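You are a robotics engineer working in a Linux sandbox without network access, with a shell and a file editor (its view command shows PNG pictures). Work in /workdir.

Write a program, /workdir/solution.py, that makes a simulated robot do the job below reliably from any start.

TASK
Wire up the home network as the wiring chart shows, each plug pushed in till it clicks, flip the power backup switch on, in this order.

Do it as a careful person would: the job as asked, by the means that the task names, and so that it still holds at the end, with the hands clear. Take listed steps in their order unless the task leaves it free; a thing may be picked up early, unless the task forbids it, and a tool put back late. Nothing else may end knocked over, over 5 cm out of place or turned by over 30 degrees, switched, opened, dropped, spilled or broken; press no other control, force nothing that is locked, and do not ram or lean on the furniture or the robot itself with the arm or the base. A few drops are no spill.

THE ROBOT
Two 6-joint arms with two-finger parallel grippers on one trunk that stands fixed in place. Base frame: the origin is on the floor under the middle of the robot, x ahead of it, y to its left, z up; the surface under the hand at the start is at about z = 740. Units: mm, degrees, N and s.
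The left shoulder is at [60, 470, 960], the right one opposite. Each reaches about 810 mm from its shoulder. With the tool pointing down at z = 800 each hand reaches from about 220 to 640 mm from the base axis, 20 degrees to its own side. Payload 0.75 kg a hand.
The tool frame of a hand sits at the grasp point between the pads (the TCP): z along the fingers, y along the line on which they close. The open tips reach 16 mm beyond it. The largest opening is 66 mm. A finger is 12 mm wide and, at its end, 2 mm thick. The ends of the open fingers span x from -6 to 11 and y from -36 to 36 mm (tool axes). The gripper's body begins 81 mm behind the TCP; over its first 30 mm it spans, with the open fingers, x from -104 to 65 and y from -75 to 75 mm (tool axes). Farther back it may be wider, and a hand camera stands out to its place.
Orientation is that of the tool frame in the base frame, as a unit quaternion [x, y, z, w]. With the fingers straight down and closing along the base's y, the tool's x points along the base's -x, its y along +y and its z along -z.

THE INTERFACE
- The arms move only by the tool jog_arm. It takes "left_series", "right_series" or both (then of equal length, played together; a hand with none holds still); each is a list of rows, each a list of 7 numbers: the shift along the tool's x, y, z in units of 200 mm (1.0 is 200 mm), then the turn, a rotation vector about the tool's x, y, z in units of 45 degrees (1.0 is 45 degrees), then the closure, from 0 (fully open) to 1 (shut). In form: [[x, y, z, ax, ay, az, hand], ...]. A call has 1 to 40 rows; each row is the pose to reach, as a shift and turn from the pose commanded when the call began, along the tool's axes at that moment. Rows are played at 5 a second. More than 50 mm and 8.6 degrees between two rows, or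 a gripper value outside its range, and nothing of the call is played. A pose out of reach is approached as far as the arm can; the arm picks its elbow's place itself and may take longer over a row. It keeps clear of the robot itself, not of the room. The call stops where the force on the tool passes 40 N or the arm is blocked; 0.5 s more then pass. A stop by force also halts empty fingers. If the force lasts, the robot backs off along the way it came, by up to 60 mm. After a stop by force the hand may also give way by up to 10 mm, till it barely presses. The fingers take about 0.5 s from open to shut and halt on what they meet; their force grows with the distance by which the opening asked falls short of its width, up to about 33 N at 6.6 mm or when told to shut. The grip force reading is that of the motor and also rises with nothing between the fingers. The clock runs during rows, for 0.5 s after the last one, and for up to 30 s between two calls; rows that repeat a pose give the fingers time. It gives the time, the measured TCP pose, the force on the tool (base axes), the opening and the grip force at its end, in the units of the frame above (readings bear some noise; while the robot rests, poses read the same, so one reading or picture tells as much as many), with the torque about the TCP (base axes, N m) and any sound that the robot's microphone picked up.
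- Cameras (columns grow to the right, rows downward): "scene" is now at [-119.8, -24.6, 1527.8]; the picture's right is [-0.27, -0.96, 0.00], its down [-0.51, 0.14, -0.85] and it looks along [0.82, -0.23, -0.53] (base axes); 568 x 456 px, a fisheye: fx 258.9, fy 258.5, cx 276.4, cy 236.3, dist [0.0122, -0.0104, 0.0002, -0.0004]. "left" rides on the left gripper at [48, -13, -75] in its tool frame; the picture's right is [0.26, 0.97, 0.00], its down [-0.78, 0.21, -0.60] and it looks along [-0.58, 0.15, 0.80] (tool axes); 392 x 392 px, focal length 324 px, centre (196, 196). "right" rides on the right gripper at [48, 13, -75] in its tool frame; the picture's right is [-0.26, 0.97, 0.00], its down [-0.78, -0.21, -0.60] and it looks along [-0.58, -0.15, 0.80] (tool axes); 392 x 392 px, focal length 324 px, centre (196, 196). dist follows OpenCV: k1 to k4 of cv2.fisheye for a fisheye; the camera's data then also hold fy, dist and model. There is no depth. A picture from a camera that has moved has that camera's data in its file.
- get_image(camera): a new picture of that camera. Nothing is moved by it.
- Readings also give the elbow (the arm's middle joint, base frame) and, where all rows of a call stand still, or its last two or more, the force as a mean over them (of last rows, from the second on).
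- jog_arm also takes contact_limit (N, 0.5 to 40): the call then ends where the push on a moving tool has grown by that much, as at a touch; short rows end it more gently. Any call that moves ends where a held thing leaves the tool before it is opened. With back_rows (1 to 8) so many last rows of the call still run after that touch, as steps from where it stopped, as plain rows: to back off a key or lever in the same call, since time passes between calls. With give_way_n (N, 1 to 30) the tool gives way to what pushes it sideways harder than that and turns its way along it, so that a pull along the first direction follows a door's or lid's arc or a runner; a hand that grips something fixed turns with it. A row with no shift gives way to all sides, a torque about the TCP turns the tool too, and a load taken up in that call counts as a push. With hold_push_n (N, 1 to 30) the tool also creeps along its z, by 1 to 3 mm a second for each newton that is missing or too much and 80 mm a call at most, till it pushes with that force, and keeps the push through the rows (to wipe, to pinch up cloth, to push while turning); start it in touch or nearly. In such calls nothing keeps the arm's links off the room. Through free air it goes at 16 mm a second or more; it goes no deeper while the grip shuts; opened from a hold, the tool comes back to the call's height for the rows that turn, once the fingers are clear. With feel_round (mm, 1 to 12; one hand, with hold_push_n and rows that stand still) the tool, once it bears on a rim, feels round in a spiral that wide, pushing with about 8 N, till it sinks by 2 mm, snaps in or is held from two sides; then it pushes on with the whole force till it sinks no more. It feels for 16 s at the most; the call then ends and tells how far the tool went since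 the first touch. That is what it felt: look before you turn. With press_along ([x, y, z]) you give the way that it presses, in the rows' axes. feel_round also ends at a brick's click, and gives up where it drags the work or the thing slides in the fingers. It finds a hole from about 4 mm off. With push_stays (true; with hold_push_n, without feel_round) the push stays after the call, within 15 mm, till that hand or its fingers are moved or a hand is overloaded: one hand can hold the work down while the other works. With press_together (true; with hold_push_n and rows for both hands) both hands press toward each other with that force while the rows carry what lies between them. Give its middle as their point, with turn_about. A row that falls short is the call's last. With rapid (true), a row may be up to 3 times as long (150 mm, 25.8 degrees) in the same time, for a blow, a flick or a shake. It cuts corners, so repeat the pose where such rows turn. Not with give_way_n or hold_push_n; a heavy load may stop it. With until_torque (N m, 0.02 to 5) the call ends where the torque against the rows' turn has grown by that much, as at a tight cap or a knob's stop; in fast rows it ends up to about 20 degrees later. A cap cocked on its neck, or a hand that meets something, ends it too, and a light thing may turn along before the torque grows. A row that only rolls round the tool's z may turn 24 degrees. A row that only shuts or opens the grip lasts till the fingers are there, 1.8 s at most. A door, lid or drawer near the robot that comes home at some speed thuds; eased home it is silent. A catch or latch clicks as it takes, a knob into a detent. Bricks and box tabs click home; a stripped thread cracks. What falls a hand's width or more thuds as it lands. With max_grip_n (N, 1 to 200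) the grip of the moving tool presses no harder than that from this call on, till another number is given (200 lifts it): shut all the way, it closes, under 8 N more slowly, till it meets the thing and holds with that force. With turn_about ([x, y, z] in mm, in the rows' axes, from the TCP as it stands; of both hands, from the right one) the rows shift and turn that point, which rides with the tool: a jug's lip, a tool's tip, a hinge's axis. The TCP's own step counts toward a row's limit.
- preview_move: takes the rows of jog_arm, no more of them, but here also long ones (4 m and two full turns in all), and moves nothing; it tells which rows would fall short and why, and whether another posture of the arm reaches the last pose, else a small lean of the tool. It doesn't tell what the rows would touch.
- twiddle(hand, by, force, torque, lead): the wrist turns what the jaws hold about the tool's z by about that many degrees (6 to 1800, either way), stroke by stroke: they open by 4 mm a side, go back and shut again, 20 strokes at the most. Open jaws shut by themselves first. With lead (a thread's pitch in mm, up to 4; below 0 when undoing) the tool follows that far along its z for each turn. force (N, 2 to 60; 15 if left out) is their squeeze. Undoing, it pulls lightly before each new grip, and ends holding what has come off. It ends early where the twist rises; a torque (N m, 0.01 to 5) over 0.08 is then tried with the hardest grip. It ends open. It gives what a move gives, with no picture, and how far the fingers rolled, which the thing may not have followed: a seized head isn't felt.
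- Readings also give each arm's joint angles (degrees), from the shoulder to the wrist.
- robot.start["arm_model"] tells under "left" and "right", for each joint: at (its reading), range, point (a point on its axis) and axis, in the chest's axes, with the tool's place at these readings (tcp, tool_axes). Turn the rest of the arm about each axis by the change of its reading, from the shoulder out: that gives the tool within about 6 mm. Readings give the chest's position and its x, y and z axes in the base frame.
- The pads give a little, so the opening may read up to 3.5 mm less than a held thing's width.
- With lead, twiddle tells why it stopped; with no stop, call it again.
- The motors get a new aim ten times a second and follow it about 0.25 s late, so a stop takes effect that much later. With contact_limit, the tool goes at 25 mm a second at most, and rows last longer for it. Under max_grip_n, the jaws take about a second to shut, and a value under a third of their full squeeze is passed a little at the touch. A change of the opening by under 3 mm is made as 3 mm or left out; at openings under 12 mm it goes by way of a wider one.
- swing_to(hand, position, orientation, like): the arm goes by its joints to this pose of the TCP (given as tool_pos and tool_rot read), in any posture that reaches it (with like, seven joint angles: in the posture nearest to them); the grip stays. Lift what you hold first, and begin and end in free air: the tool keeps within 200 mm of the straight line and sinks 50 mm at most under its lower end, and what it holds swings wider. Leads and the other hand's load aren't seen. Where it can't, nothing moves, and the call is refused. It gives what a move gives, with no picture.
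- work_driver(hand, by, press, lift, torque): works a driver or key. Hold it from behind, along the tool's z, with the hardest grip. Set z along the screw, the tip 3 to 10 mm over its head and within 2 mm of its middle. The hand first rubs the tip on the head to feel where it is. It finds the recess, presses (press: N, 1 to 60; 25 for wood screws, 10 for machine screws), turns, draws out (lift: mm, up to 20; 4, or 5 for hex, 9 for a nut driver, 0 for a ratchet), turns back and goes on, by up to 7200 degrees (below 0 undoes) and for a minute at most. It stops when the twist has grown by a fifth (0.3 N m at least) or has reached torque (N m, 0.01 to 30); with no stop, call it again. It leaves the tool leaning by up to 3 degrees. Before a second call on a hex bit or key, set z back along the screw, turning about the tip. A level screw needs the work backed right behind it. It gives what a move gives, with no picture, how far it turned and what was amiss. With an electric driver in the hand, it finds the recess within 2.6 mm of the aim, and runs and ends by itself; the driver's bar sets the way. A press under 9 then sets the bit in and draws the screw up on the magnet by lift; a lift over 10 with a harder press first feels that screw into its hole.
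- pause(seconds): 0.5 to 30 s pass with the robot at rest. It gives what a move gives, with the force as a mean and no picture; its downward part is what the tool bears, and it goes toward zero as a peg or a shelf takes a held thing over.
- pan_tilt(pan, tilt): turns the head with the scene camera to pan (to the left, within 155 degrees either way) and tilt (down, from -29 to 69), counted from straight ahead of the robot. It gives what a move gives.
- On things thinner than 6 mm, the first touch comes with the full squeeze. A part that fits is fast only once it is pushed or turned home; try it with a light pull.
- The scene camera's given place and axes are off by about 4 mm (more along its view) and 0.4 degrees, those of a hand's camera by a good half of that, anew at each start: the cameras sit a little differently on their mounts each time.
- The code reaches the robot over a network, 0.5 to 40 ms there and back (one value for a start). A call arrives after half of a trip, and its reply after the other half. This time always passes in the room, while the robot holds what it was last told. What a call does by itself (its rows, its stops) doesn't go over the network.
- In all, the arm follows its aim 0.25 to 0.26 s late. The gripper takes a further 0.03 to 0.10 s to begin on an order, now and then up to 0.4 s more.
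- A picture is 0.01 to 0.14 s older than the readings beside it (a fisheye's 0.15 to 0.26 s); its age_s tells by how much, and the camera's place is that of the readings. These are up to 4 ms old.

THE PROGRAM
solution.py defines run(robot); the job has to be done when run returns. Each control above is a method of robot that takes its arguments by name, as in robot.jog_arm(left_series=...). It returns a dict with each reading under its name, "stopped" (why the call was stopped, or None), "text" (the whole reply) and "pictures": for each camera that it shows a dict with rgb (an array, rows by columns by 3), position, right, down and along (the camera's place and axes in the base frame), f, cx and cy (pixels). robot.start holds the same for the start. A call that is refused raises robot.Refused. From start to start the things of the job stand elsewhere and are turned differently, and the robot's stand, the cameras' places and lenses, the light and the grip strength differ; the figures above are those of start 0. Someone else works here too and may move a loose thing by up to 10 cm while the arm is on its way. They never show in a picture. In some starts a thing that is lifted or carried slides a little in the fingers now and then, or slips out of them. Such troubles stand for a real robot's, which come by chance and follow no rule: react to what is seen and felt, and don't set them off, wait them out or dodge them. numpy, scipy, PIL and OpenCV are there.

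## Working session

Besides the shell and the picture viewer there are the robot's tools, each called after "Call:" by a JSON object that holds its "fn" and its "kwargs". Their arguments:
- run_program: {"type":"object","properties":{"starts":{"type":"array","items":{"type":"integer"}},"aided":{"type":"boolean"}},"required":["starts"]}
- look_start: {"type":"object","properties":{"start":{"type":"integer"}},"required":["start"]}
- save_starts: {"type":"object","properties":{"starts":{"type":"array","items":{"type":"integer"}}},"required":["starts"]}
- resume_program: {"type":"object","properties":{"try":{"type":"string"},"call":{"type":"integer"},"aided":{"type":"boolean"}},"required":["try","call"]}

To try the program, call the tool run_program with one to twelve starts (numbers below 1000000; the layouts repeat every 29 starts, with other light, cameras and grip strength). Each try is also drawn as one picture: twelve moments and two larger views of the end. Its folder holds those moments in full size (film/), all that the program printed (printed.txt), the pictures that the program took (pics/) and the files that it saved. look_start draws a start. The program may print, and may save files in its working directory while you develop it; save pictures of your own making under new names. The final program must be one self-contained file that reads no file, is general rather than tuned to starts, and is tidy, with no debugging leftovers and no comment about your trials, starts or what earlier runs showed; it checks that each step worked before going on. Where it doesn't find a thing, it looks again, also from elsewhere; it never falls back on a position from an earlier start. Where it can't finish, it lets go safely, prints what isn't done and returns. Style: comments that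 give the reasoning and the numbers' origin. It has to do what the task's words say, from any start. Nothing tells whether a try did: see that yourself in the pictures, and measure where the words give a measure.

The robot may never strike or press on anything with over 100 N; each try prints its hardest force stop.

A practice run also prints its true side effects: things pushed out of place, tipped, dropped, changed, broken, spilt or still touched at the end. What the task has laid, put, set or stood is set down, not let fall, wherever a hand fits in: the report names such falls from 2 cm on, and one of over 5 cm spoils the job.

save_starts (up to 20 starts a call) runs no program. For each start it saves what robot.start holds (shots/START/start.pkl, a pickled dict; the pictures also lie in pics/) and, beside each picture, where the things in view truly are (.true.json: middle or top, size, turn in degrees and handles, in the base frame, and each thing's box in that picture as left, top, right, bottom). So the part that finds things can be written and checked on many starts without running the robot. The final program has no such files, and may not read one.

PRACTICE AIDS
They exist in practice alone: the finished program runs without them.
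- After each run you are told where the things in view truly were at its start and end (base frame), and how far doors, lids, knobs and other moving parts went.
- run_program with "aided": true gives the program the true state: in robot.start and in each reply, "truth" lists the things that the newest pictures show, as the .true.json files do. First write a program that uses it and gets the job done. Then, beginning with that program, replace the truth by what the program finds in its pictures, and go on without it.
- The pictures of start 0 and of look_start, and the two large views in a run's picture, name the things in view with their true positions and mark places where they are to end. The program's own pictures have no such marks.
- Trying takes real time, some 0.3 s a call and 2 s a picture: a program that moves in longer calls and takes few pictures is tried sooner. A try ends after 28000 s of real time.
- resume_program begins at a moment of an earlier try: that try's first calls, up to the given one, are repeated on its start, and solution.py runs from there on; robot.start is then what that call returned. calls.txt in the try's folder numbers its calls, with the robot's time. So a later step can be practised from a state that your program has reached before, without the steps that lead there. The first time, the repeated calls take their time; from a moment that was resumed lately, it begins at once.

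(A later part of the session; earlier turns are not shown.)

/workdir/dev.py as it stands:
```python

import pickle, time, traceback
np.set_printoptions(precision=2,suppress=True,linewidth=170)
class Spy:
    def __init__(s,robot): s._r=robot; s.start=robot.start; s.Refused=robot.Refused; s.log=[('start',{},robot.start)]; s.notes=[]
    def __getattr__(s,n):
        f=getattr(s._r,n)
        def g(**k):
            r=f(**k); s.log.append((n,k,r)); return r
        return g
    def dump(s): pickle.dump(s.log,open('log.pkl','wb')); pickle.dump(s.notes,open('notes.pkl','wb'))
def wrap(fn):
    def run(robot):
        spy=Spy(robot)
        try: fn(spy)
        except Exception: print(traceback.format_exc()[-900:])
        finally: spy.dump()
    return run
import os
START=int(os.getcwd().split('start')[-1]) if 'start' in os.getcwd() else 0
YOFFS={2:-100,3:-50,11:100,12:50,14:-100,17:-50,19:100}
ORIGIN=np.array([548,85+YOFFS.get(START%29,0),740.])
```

```bash
cd /workdir; grep -E "TAKE|SETBACK|lay" runs/019_start0/trace.txt | cut -c1-150; sed -n 1,22p runs/019_start0/trace.txt | cut -c1-140
```

```text
[67] TAKE yellow [-23. 230.] yaw -9 cost 0.2 left pitch 22 open 30 z 19 ('modem', 'LAN') room [14 14] cov 0
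[122] TAKE yellow [-38. 171.] yaw -14 cost 0.2 left pitch 22 open 30 z 19 ('router', 'WAN') room [14 14] cov 0
[178] TAKE orange [-86.   0.] yaw 6 cost 0.2 left pitch 22 open 27 z 19 ('power backup', '9V') room [14 14] cov 0
[232] TAKE orange [-70.  83.] yaw -29 cost 0.2 left pitch 22 open 27 z 19 ('modem', '9V') room [14 14] cov 0
[288] TAKE black [-190.  289.] yaw -8 cost 0.2 left pitch 22 open 27 z 19 ('router', '12V') room [14 14] cov 0
[344] TAKE green [ -44. -175.] yaw -2 cost 0.2 right pitch 22 open 26 z 19 ('desk speaker', 'IN') room [14 14] cov 0
[404] TAKE green [ -55. -129.] yaw 31 cost 0.2 right pitch 22 open 26 z 19 ('mini computer', 'AUDIO') room [14 14] cov 0
[458] TAKE purple [ -43. -332.] yaw -21 cost 0.2 right pitch 22 open 32 z 19 ('mini computer', 'USB') room [14 14] cov 0
[611] TAKE purple [ -50. -341.] yaw -33 cost 0.2 right pitch 22 open 32 z 19 ('desktop disk', 'USB') room [14 14] cov 0
[665] TAKE black [-186.  138.] yaw 133 cost 3.6 left pitch 15 open 27 z 17 None room [14  0] cov 3
[677]   SETBACK the fingers closed to 14.1 mm
[687] TAKE blue [-149. -224.] yaw -10 cost 4.0 right pitch 26 open 27 z 19 None room [ 0 10] cov 2
[703]   lay [-140. -142.]
[717] TAKE blue [-139. -144.] yaw 2 cost 2.2 right pitch 26 open 30 z 19 None room [14 10] cov 0
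[731]   lay [-140. -112.]
[750] TAKE blue [-142. -112.] yaw 13 cost 0.3 left pitch 34 open 30 z 19 ('router', 'LAN 1') room [14 14] cov 0
[806] TAKE blue [-166. -284.] yaw -79 cost 1.5 right pitch 38 open 30 z 19 ('mini computer', 'LAN') room [0 0] cov 4
[916] TAKE black [-187.  136.] yaw 133 cost 2.8 left pitch 15 open 27 z 17 None room [14  0] cov 0
[931]   lay [-130.  140.]
[947] TAKE black [-90. 136.] yaw 34 cost 0.2 left pitch 22 open 27 z 19 ('power backup', '12V') room [14 14] cov 0
[1205]   SETBACK the plug would not go in
[1205]   lay [-140.  152.]
[1220] TAKE black [-98. 137.] yaw 31 cost 0.2 left pitch 22 open 27 z 19 ('power backup', '12V') room [14 14] cov 0
[1476]   SETBACK the plug would not go in
[1476]   lay [-140.  158.]
[1491] TAKE black [-97. 145.] yaw 29 cost 0.2 left pitch 22 open 27 z 19 ('power backup', '12V') room [14 14] cov 0
[1747]   SETBACK the plug would not go in
[1747]   lay [-140.  164.]
[1762] TAKE black [-119.  152.] yaw 37 cost 0.2 left pitch 22 open 27 z 19 ('power backup', '12V') room [14 14] cov 0
[2015]   SETBACK the plug would not go in
[2015]   lay [-110.  116.]
[2030] TAKE black [-102.  125.] yaw 29 cost 0.2 left pitch 22 open 27 z 19 ('power backup', '12V') room [14 14] cov 0
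[2293]   SETBACK the plug would not go in
[2293]   lay [-140.  152.]
[2308] TAKE black [-130.  149.] yaw 42 cost 0.2 left pitch 22 open 27 z 19 ('power backup', '12V') room [14 14] cov 0
[2557]   SETBACK the plug would not go in
[2557]   lay [-90. 134.]
[2569] TAKE black [-88. 134.] yaw 16 cost 0.2 left pitch 22 open 27 z 19 ('power backup', '12V') room [14 14] cov 0
[67] TAKE yellow [-23. 230.] yaw -9 cost 0.2 left pitch 22 open 30 z 19 ('modem', 'LAN') room [14 14] cov 0
[79]   held 0.98 w13.5 d [ 0.8  0.1  0.3 -0.5 -0.8] err [ 0.6 -0.3  0.1  0.5  0.5]
[82]   held 0.98 w13.3 d [ 0.2 -0.  -0.1  0.6 -0.1] err [ 0.7  0.6 -0.7  1.5  0.4]
[86]   held 1.00 w13.3 d [ 0.1 -0.  -0.1 -0.4 -0. ] err [1.1 0.4 0.6 0.4 0.9]
[113]   push (array([0., 0.]), 0) home [ 0.3 -0.5] x 1.3
[122] TAKE yellow [-38. 171.] yaw -14 cost 0.2 left pitch 22 open 30 z 19 ('router', 'WAN') room [14 14] cov 0
[134]   held 0.98 w13.1 d [ 0.2  0.   0.3 -0.3  0.6] err [-0.3 -0.1  0.8 -0.3 -0. ]
[137]   held 0.98 w13.1 d [ 0.2  0.  -0.1  1.9  0. ] err [ 0.5 -0.2  0.   2.   0.2]
[141]   held 0.99 w13.1 d [ 0.1  0.  -0.  -0.  -0. ] err [-0.3 -0.3  0.4  1.5  0.8]
[171]   push (array([0., 0.]), 0) home [0.4 0. ] x 0.1
[178] TAKE orange [-86.   0.] yaw 6 cost 0.2 left pitch 22 open 27 z 19 ('power backup', '9V') room [14 14] cov 0
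[191]   held 0.99 w10.4 d [ 0.6  0.1  0.  -0.1 -0.2] err [ 0.2 -0.3 -0.3 -0.1  0.2]
[193]   held 0.91 w10.4 d [ 0.1  0.   0.7 -1.9 -0.1] err [ 1.1 -0.6  0.  -1.9  0. ]
[197]   held 0.91 w10.4 d [ 0.1  0.  -0.6  0.7 -0.1] err [ 1.1  0.8  0.1 -0.7 -0. ]
[223]   push (array([0., 0.]), 0) home [-0.8  0.5] x 1.4
[232] TAKE orange [-70.  83.] yaw -29 cost 0.2 left pitch 22 open 27 z 19 ('modem', '9V') room [14 14] cov 0
[245]   held 0.98 w10.4 d [ 0.1  0.1 -0.1  0.1 -0.2] err [ -0.8   1.1  -0.4   0.  134.1]
[248]   held 0.98 w10.4 d [ 0.3  0.  -0.1  0.3  0. ] err [ -1.3   0.1  -0.    0.2 160.4]
[252]   held 0.92 w10.4 d [ 0.1  0.  -0.1 -0.2 -0. ] err [ -2.    0.8  -0.   -0.4 138.9]
[278]   push (array([0., 0.]), 0) home [0.7 0.7] x 2.0
[288] TAKE black [-190.  289.] yaw -8 cost 0.2 left pitch 22 open 27 z 19 ('router', '12V') room [14 14] cov 0
[301]   held 0.94 w10.4 d [ 0.5 -0.1 -0.1  0.1 -1.4] err [ 2.3 -0.7 -0.4  0.1 -0.9]
```

View /workdir/runs/019_start0/film.png

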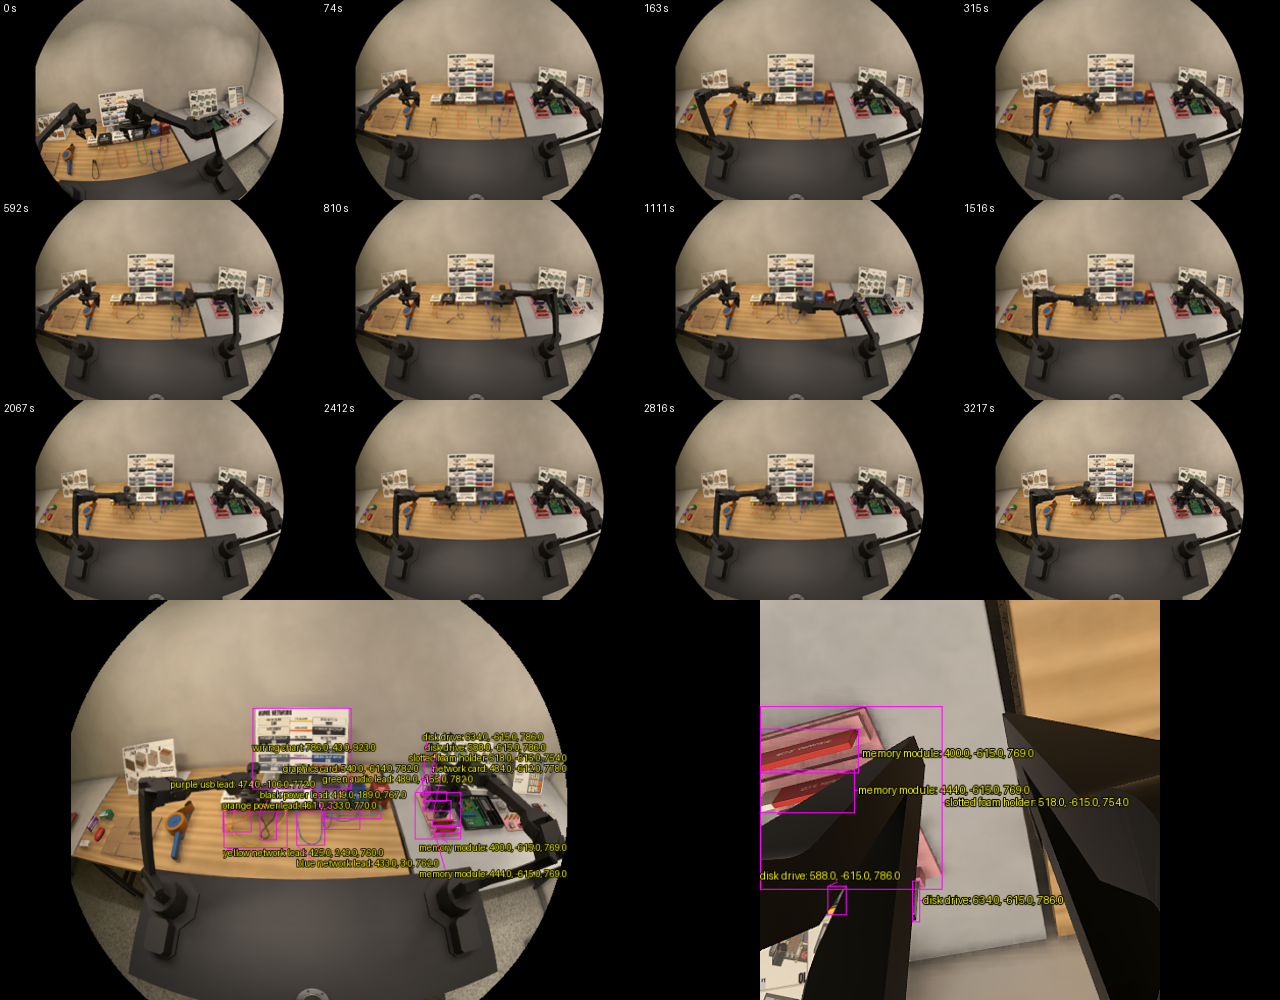

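```bash
cd /workdir; ls; wc -l src/*.py; cat build.sh; cat src/p0_head.py
```

```text
ba.py
ba2.pkl
ba2.py
ba3.py
base.py
boot.pkl
boot.py
build.sh
col.pkl
core.py
data.py
dev.py
e0.py
e1.py
e2.py
e3.py
e4.py
e5.py
e6.py
e7.py
exp.py
fing.pkl
fing.py
fing2.py
j1.py
kfit.py
kfit2.py
kin.py
l1.txt
l2.txt
lag.pkl
lag.py
loc.py
loc1.py
model.pkl
mos.py
pics
plot.py
poses.pkl
runs
sfm.py
sfm0.pkl
sfm1.pkl
shots
solution.py
src
start0
t1.py
t2.py
t3.py
t4.py
t5.py
t6.py
t7.py
t8.py
tools.py
v
vec.py
  160 src/p0_head.py
  288 src/p1_row.py
  288 src/p2_arm.py
  208 src/p3_plugs.py
  430 src/p4_job.py
 1374 total
#!/bin/bash
cd /workdir; cat src/p*.py > core.py
if [ -n "$1" ]; then cat core.py dev.py $1 > solution.py; else cp core.py solution.py; fi
"""Wire up the home network as its chart shows, then switch the power backup on.

The arms' readings are off by several degrees, while a socket leaves about a millimetre of play.
So the row of devices serves as the measuring rod: every hand picture that shows it tells where
that camera truly is, and from many such pictures each arm learns its own joint offsets.  Plugs
are found by colour, measured again in the fingers, lined up with their sockets and pushed home.

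Lengths are in mm, angles in degrees unless said otherwise, poses are 4 x 4 matrices.  All work is
done in the row frame: its origin is on the table under the middle of the router's front, x points
into the sockets, y to the left and z up.
"""
from collections import Counter, namedtuple
from functools import cache

import cv2
import numpy as np
from scipy.spatial.transform import Rotation

cv2.setNumThreads(1)

# ------------------------------------------------------------------------------------------------
# The things of the job.  Their sizes were measured by triangulation in hand pictures; where the
# row stands and where the leads lie is found anew in the pictures.
# ------------------------------------------------------------------------------------------------
TABLE_Z = 740.0                 # the table top in the base frame, from the robot's description
BOARD = 18.0                    # thickness of the board that carries the devices
SOCKET_Z = 40.0                 # all sockets are at this height above the table

# Middle, size, grey of case and print, then the print: on top (word, mm behind the front, height,
# width) and on the front (word, y of the socket under it, its kind, height, width).
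Device = namedtuple('Device', 'y width depth height grey ink top front')
DEVICES = {
    'modem': Device(280, 100, 90, 45, .80, .10, [('MODEM', 26.5, 13.9, 75.2)],
                    [('LAN', 24, 'net', 8.9, 24.6), ('9V', -24, 'dc', 8.7, 14.7)]),
    'power backup': Device(160, 110, 100, 52, .15, .80,
                           [('POWER', 33.4, 12.6, 65.9), ('BACKUP', 14.2, 12.6, 74.4)],
                           [('9V', 25, 'dc', 8.7, 14.7), ('12V', -25, 'dc', 8.9, 21.6)]),
    'router': Device(0, 180, 110, 45, .85, .10, [('ROUTER', 32.3, 22.8, 137.6)],
                     [('12V', 66, 'dc', 8.9, 21.6), ('WAN', 22, 'net', 8.2, 28.6),
                      ('LAN 1', -22, 'net', 7.9, 33.7), ('LAN 2', -66, 'net', 7.9, 33.7)]),
    'mini computer': Device(-175, 140, 120, 52, .35, .85,
                            [('MINI', 39.2, 13.6, 37.8), ('COMPUTER', 18.2, 13.4, 108.6)],
                            [('LAN', 44, 'net', 8.9, 24.6), ('USB', 0, 'usb', 8.65, 24.8),
                             ('AUDIO', -44, 'jack', 7.6, 34.5)]),
    'desktop disk': Device(-300, 80, 120, 48, .28, .85,
                           [('DESKTOP', 35.5, 9.35, 61.5), ('DISK', 21.3, 9.3, 30.2)],
                           [('USB', 0, 'usb', 8.65, 24.8)]),
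    'desk speaker': Device(-392.5, 75, 80, 100, .28, .85,
                           [('DESK', 25.6, 9.1, 32.5), ('SPEAKER', 12.5, 9.0, 57.4)],
                           [('IN', 0, 'jack', 9.2, 11.2)]),
}
HOLES = {'net': (12.9, 9.1), 'usb': (13.0, 5.5), 'dc': (6.5, 6.5), 'jack': (4.5, 4.5)}
SOCKET_Y = {(name, word): d.y + y for name, d in DEVICES.items() for word, y, *_ in d.front}

# The wiring chart: each lead's colour, its kind of plug and the two sockets that it joins.
CHART = {
    'yellow': ('net', ('modem', 'LAN'), ('router', 'WAN')),
    'orange': ('dc', ('modem', '9V'), ('power backup', '9V')),
    'black': ('dc', ('power backup', '12V'), ('router', '12V')),
    'blue': ('net', ('router', 'LAN 1'), ('mini computer', 'LAN')),
    'purple': ('usb', ('mini computer', 'USB'), ('desktop disk', 'USB')),
    'green': ('jack', ('mini computer', 'AUDIO'), ('desk speaker', 'IN')),
}


# ------------------------------------------------------------------------------------------------
# Poses and pictures
# ------------------------------------------------------------------------------------------------
FOCAL, PIXELS = 324.2, 392      # the hand cameras
CENTRE = (PIXELS - 1) / 2


def pose(place=(0, 0, 0), axes=np.eye(3)):
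    T = np.eye(4)
    T[:3, :3], T[:3, 3] = axes, place
    return T


def turn(x=0.0, y=0.0, z=0.0):
    """The rotation with this rotation vector."""
    return cv2.Rodrigues(np.radians([x, y, z], dtype=float))[0]


def rotation_vector(axes):
    return Rotation.from_matrix(axes).as_rotvec(degrees=True)


def inverse(T):
    return pose(-T[:3, :3].T @ T[:3, 3], T[:3, :3].T)


def apply(T, points):
    return np.asarray(points, float) @ T[:3, :3].T + T[:3, 3]


def difference(A, B):
    """The shift and the turn that take pose B to pose A, in the axes that both are given in."""
    return np.r_[A[:3, 3] - B[:3, 3], rotation_vector(A[:3, :3] @ B[:3, :3].T)]


def moved(T, step):
    """Pose T shifted by step[:3] and turned about its own origin by step[3:]."""
    return pose(T[:3, 3] + step[:3], turn(*step[3:]) @ T[:3, :3])


def tool_pose(place, yaw=0.0, pitch=0.0):
    """Fingers down and closing along y, then pitched to point forward, then turned about z."""
    return pose(place, turn(z=yaw) @ turn(y=-pitch) @ np.diag([-1.0, 1.0, -1.0]))


def heading(T):
    """The direction in which a plug or a hand points, seen from above; y is to its left."""
    return np.degrees(np.arctan2(-T[0, 1], T[1, 1]))


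def wrapped(angle):
    return (angle + 180) % 360 - 180


def project(camera, points):
    """Pixels of points in a hand camera whose axes are right, down and along."""
    q = (np.asarray(points, float) - camera[:3, 3]) @ camera[:3, :3]
    return FOCAL * q[..., :2] / np.maximum(q[..., 2:], 1.0) + CENTRE


def rays(camera, pixels):
    flat = (np.asarray(pixels, float) - CENTRE) / FOCAL
    return np.concatenate([flat, np.ones_like(flat[..., :1])], -1) @ camera[:3, :3].T


def sample(image, pixels, outside=0.0):
    """Values of an image at a 2-D array of fractional pixels."""
    return cv2.remap(image, np.asarray(pixels, np.float32), None, cv2.INTER_LINEAR,
                     borderMode=cv2.BORDER_CONSTANT, borderValue=(outside,) * 4)


def grey(rgb):
    return cv2.cvtColor(rgb, cv2.COLOR_RGB2GRAY).astype(np.float32) / 255


def fill(mask, pixels, value=1):
    cv2.fillPoly(mask, [np.round(np.clip(pixels, -4000, 4000) * 4).astype(np.int32)], value,
                 shift=2)


def robust_fit(residuals, start, prior, sigma, scales):
    """Gauss-Newton on residuals(x) with outliers damped and x held near the prior.

    There is one round for each of the scales: residuals well over it count as outliers.
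    """
    x = np.array(start, float)
    stiffness = np.diag(1 / np.square(sigma))
    for scale in scales:
        error = residuals(x)
        slope = np.column_stack([(residuals(x + d) - error) / .01 for d in .01 * np.eye(len(x))])
        weighted = slope.T / (scale ** 2 + error ** 2)
        x -= np.linalg.solve(weighted @ slope + stiffness,
                             weighted @ error + stiffness @ (x - prior))
    return x
```

```bash
cd /workdir; cat src/p2_arm.py
```

```text
# ------------------------------------------------------------------------------------------------
# The arms
# ------------------------------------------------------------------------------------------------
FULL_OPENING = 66.0
TIP_Z, TIP_BACK = 16.3, 7.5     # the fingertips' end and its rear corner, in tool axes
# A finger's outline as its camera sees it (tool x, distance outward from the pad, tool z), fitted
# to pictures at several openings: up the outer edge, the tip's three corners, up the inner edge.
FINGER = np.array([[11.9, 11.6, -5.5], [TIP_BACK, 2.1, TIP_Z], [TIP_BACK, 0, TIP_Z],
                   [-2.0, 0, TIP_Z - .2], [-19.0, 4.7, -30.5]])
# How far each joint trails its command through friction, from fits of command against reading.
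# At the shoulder that is 8 mm of tool height, so every reversal has to take up this slack first.
SLACK = np.array([.13, 1.0, .22, .15, .2, .1])
STIFFNESS = np.array([4.3, 4.5, 5.0, .9, 2.7, .5])   # N m per degree, from pressing on the table
WRIST_REACH = 585               # shoulder to wrist; the arm is straight, and limp, at 606


def finger_outline(opening, side):
    return FINGER * [1, side, 1] + [0, side * opening / 2, 0]


class Arm:
    """One arm.  Its poses are true ones, in the row frame, as far as they have been learned."""

    def __init__(self, robot, hand, row):
        self.robot, self.hand = robot, hand
        self.side = 1 if hand == 'left' else -1
        model = robot.start['arm_model'][hand]
        self.moving = [0, 1, 3, 4, 5, 6]        # the third of the seven joints is fixed
        chest = np.array(robot.start['chest position'])
        self.zero = np.array(model['at'])[self.moving]
        self.limits = np.array(model['range'])[self.moving]
        self.points = np.array(model['point'])[self.moving] + chest
        axes = np.array(model['axis'])[self.moving]
        self.axes = axes / np.linalg.norm(axes, axis=1)[:, None]
        self.zero_pose = pose(np.array(model['tcp']) + chest,
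                              Rotation.from_matrix(np.transpose(model['tool_axes'])).as_matrix())
        # The camera in the tool frame, from the robot's description.
        s = self.side
        self.drawn_mount = pose((48, -13 * s, -75), Rotation.from_matrix(np.transpose(
            [[.255 * s, .967, 0], [-.7756, .204 * s, -.5975], [-.5775, .153 * s, .802]])).as_matrix())
        self.finger_mount = self.drawn_mount
        self.mount_known = False
        self.row = row
        self.fixes = []
        self.adopt(np.zeros(15))
        self.lag = np.zeros(6)
        self.closure = 0.0
        self.read(robot.start)

    # ---- kinematics

    def chain(self, angles):
        """Tool poses, joint axes and points on them in the base frame, for rows of joint angles."""
        turns = np.radians(np.atleast_2d(angles) - self.zero)
        R, t = np.tile(np.eye(3), (len(turns), 1, 1)), np.zeros((len(turns), 3))
        axes, points = [], []
        for axis, point, angle in zip(self.axes, self.points, turns.T[:, :, None, None]):
            axes.append(R @ axis)
            points.append(R @ point + t)
            K = np.cross(np.eye(3), axis)
            R = R @ (np.eye(3) + np.sin(angle) * K + (1 - np.cos(angle)) * K @ K)
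            t = points[-1] - R @ point
        T = np.tile(np.eye(4), (len(turns), 1, 1))
        T[:, :3, :3], T[:, :3, 3] = R, t
        return T @ self.zero_pose, np.stack(axes, 1), np.stack(points, 1)

    def joints_for(self, target, angles):
        """The joint angles nearest to the given ones that put the tool at a base-frame pose."""
        lever = np.repeat([1, 3.5], 3)          # a degree counts as its arc at the 200 mm hand
        for _ in range(25):
            (T,), (axes,), (points,) = self.chain(angles)
            error = difference(target, T) * lever
            if np.abs(error).max() < .02:
                break
            slope = np.c_[np.radians(np.cross(axes, T[:3, 3] - points)), axes].T * lever[:, None]
            step = np.linalg.solve(slope.T @ slope + .002 * np.eye(6), slope.T @ error)
            angles = angles + step / max(1, np.abs(step).max() / 20)
        return angles

    def readings_for(self, target, angles):
        return self.joints_for(inverse(self.frame) @ target, angles + self.offsets) - self.offsets

    def stretch(self, target):
        """The distance from shoulder to wrist with the tool at the target."""
        return np.linalg.norm(apply(target, (0, 0, -200)) - apply(self.frame, self.points[1]))

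    def bearing(self, target):
        """The direction from the shoulder to the wrist, seen from above."""
        way = apply(target, (0, 0, -200)) - apply(self.frame, self.points[1])
        return np.degrees(np.arctan2(way[1], way[0]))

    def yaw(self, target):
        """The hand's heading, counted the way round that the wrist can turn to it."""
        return self.bearing(target) + wrapped(heading(target) - self.bearing(target))

    def reaches(self, target, stretch=WRIST_REACH):
        if not 200 < self.stretch(target) < stretch:
            return False
        inward = -self.side * self.bearing(target)
        guess = np.array([inward, 0, 80, 0, 95, inward + self.side * self.yaw(target)])
        angles = self.readings_for(target, guess)
        return bool(np.all((angles > self.limits[:, 0] + 4) & (angles < self.limits[:, 1] - 4)))

    def read(self, reply):
        self.reply = reply
        # The pose is given more finely than the joint angles, so these are worked out from it.
        self.angles = self.joints_for(
            pose(reply[self.hand + '_tool_pos'],
                 Rotation.from_quat(reply[self.hand + '_tool_rot']).as_matrix()),
            np.array(reply[self.hand + '_joint angles'])[self.moving])
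        self.opening = reply[self.hand + '_grip_width']

    @property
    def tool(self):
        return self.frame @ self.chain(self.angles + self.offsets)[0][0]

    @property
    def camera(self):
        return self.tool @ self.mount

    # ---- learning where the hand truly is

    def adopt(self, errors):
        """Takes on six joint offsets, the base's shift and turn, and the camera's turn."""
        self.errors, self.offsets = errors, errors[:6]
        shoulder = pose(self.points[1])
        self.frame = moved(inverse(self.row) @ shoulder, errors[6:12]) @ inverse(shoulder)
        self.mount = pose(axes=turn(*errors[12:])) @ self.finger_mount

    def learn(self, fix):
        """Fits the arm's errors to all camera fixes so far."""
        # Single fixes scatter by 0.4 mm and 0.1 degrees more than their patches account for.
        spread = np.linalg.inv(fix.information + 1e-4 * np.eye(6)) + np.diag(np.repeat([.4, .1], 3) ** 2)
        self.fixes.append((self.angles, fix.camera, np.linalg.cholesky(np.linalg.inv(spread)).T))
        angles, seen, weights = (np.array(column) for column in zip(*self.fixes))

        def residuals(errors):
            self.adopt(errors)
            T = self.frame @ self.chain(angles + self.offsets)[0] @ self.mount
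            miss = np.c_[T[:, :3, 3] - seen[:, :3, 3],
                         rotation_vector(T[:, :3, :3] @ seen[:, :3, :3].transpose(0, 2, 1))]
            return np.einsum('nij,nj->ni', weights, miss).ravel()

        # Expected sizes: the wrist's joints are off the most; the scene camera gave the row's place
        # within about 10 mm and a degree; the table's height is known.
        sigma = [1, 1, 1, 3, 3, 3, 12, 12, 3, .7, .7, 1.2, .3, .3, .3]
        scales = (200, 50, 12, 3, 2) if len(self.fixes) < 12 else (4, 2)
        self.adopt(robust_fit(residuals, self.errors, np.zeros(15), sigma, scales))

    def measure_mount(self, pictures):
        """Finds the camera's place on the hand from the dark fingers in (picture, opening) pairs."""
        along = np.linspace(.08, .92, 16)[:, None]

        def edges(opening, mount):
            """Pixels on the fingers' two long edges and the tip's, with normals pointing out."""
            pixels, normals = [], []
            for side in (-1, 1):
                corners = finger_outline(opening, side)
                for k, shares in ((0, along), (2, along[4:12:2]), (3, along)):
                    line = project(mount, corners[k] + shares * (corners[k + 1] - corners[k]))
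                    way = (line[-1] - line[0]) / np.linalg.norm(line[-1] - line[0])
                    pixels.append(line)
                    normals.append(np.tile([-way[1] * side, way[0] * side], (len(line), 1)))
            return np.vstack(pixels), np.vstack(normals)

        shift = np.zeros(6)
        for reach in (28, 14, 7, 3):            # pixels; a mount 5 mm off shifts the tips by 18
            marks = []
            for rgb, opening in pictures:
                pixels, normals = edges(opening, moved(self.drawn_mount, shift))
                steps = np.arange(-reach - 2, reach + 2.1, .5)
                profile = sample(cv2.GaussianBlur(grey(rgb), (0, 0), .6),
                                 pixels[:, None] + steps[:, None] * normals[:, None], np.nan)
                rise = np.nan_to_num(profile[:, 4:] - profile[:, :-4])
                contrast = np.nan_to_num(rise / (profile[:, :-4] + .1))
                near = np.abs(np.arange(rise.shape[1]) - contrast.argmax(1)[:, None]) <= 3
                weight = np.clip(rise, 0, None) * near + 1e-9
                marks.append((pixels + normals * (weight @ steps[2:-2] / weight.sum(1))[:, None],
                              normals, contrast.max(1) > .5))

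            def residuals(x):
                return np.concatenate([
                    ((edges(opening, moved(self.drawn_mount, x))[0] - at) * normals).sum(1)[clear]
                    for (_, opening), (at, normals, clear) in zip(pictures, marks)])

            shift = robust_fit(residuals, shift, np.zeros(6), [1, 1, 1, .08, .08, .08],
                               (reach / 2, reach / 4, reach / 8))
        self.finger_mount = moved(self.drawn_mount, shift)
        self.mount_known = True
        self.adopt(self.errors)

    def unhidden(self, margin=3):
        """The pixels that the fingers don't cover."""
        covered = np.zeros((PIXELS, PIXELS), np.uint8)
        for side in (-1, 1):
            p = project(self.mount, finger_outline(self.opening, side))
            outer, inner = (b + 900 * (a - b) / np.linalg.norm(a - b)
                            for a, b in ((p[0], p[1]), (p[4], p[3])))
            fill(covered, np.vstack([outer, p[1:4], inner, outer + inner - p[2]]))
        margin = margin if self.mount_known else 20
        return cv2.dilate(covered, np.ones((2 * margin + 1,) * 2)) == 0

    def picture(self):
        return self.robot.get_image(camera=self.hand)['pictures'][self.hand]['rgb']

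    def orient(self, rgb, usable):
        """Learns from the row in a picture just taken.  Returns the Fix, or None."""
        practised = len(self.fixes) >= 5
        # Before anything is learned the camera may be off by 6 degrees and 15 mm: 50 pixels.
        doubt, reach = ((1.0, .3), 9) if practised else ((8, 4), 55)
        fix = locate_camera(rgb, usable, self.camera, doubt, reach)
        if fix is not None and fix.count >= (6 if practised else 25):
            self.learn(fix)
        return fix

    # ---- moving

    def jog(self, rows, **options):
        self.read(self.robot.jog_arm(**{self.hand + '_series': rows}, **options))
        return self.reply

    def command(self, angles, **options):
        """Plays rows of commanded joint angles; the command so far is the reading plus the lag."""
        T = self.chain(np.vstack([self.angles + self.lag, angles]))[0]
        rows = [[*step[:3, 3] / 200, *rotation_vector(step[:3, :3]) / 45, self.closure]
                for step in inverse(T[0]) @ T[1:]]
        return self.jog(rows, **options)

    def move(self, target, step=22.0, **options):
        """Goes to the target on a straight line; tells whether the call ran to its end."""
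        start = self.tool
        way = difference(target, start)
        count = int(max(np.linalg.norm(way[:3]) / step, np.linalg.norm(way[3:]) / 4.5)) + 1
        if count > 36:
            return self.move(moved(start, way / 2), step, **options) and self.move(target, step, **options)
        angles, lag, rows = self.angles, self.lag, []
        for share in np.arange(1, count + 1) / count:
            before, angles = angles, self.readings_for(moved(start, way * share), angles)
            # A joint that is to stay within a few hundredths of a degree is left where it is.
            lag = np.where(np.abs(angles - before) > .03 / count, SLACK * np.sign(angles - before), lag)
            if not rows and np.abs(lag - self.lag).max() > .2:
                rows.append(before + lag)
            rows.append(angles + lag)
        began = self.angles
        stopped = self.command(rows + rows[-1:], **options)['stopped']
        # A joint that has truly moved trails by its whole slack, the others by what is left over.
        turned = (np.abs(self.angles - began) > .3) & (np.abs(lag) == SLACK)
        self.lag = np.where(turned, lag, np.clip(rows[-1] - self.angles, -SLACK, SLACK))
        if stopped:
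            self.lag = np.zeros(6)
        return not stopped

    def travel(self, target, height=110):
        """Goes up till the TCP is at least that high, across, and down to the target."""
        start, end = (pose((0, 0, max(0, height - T[2, 3]))) @ T for T in (self.tool, target))
        way = [start, end]
        if abs(self.yaw(end) - self.yaw(start)) > 120:  # the short way round may meet a stop
            way.insert(1, tool_pose((start[:3, 3] + end[:3, 3]) / 2,
                                    (self.yaw(start) + self.yaw(end)) / 2, 10))
        return all(np.linalg.norm(difference(T, self.tool)) < 6 or self.move(T)
                   for T in way) and (end[2, 3] == target[2, 3] or self.move(target))

    def aim(self, angles):
        """Commands these joint angles as they are, and gives the arm time to get there."""
        stopped = self.command([(self.angles + self.lag + angles) / 2, angles, angles])['stopped']
        self.lag = np.zeros(6) if stopped else angles - self.angles
        return not stopped

    def nudge(self, step):
        """Adds a small shift and turn to the command as it stands, so joints keep their slack."""
        return self.aim(self.readings_for(moved(self.tool, step), self.angles) + self.lag)

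    def press(self, target, slack, force, point):
        """Aims at the target while pushing with a force (N) at a point.

        A blocked tool that is merely told to go on pushes sideways half as hard as ahead, because
        the joints differ in stiffness.  So force is asked for as the joint torques that make it.
        """
        _, (axes,), (points,) = self.chain(self.angles + self.offsets)
        levers = np.cross(axes, apply(inverse(self.frame), point) - points)
        torques = levers @ (self.frame[:3, :3].T @ force) / 1000
        return self.aim(self.readings_for(target, self.angles) + slack + torques / STIFFNESS)

    def grip(self, opening, **options):
        self.closure = 1 - opening / FULL_OPENING
        self.jog([[0, 0, 0, 0, 0, 0, self.closure]] * 3, **options)
```

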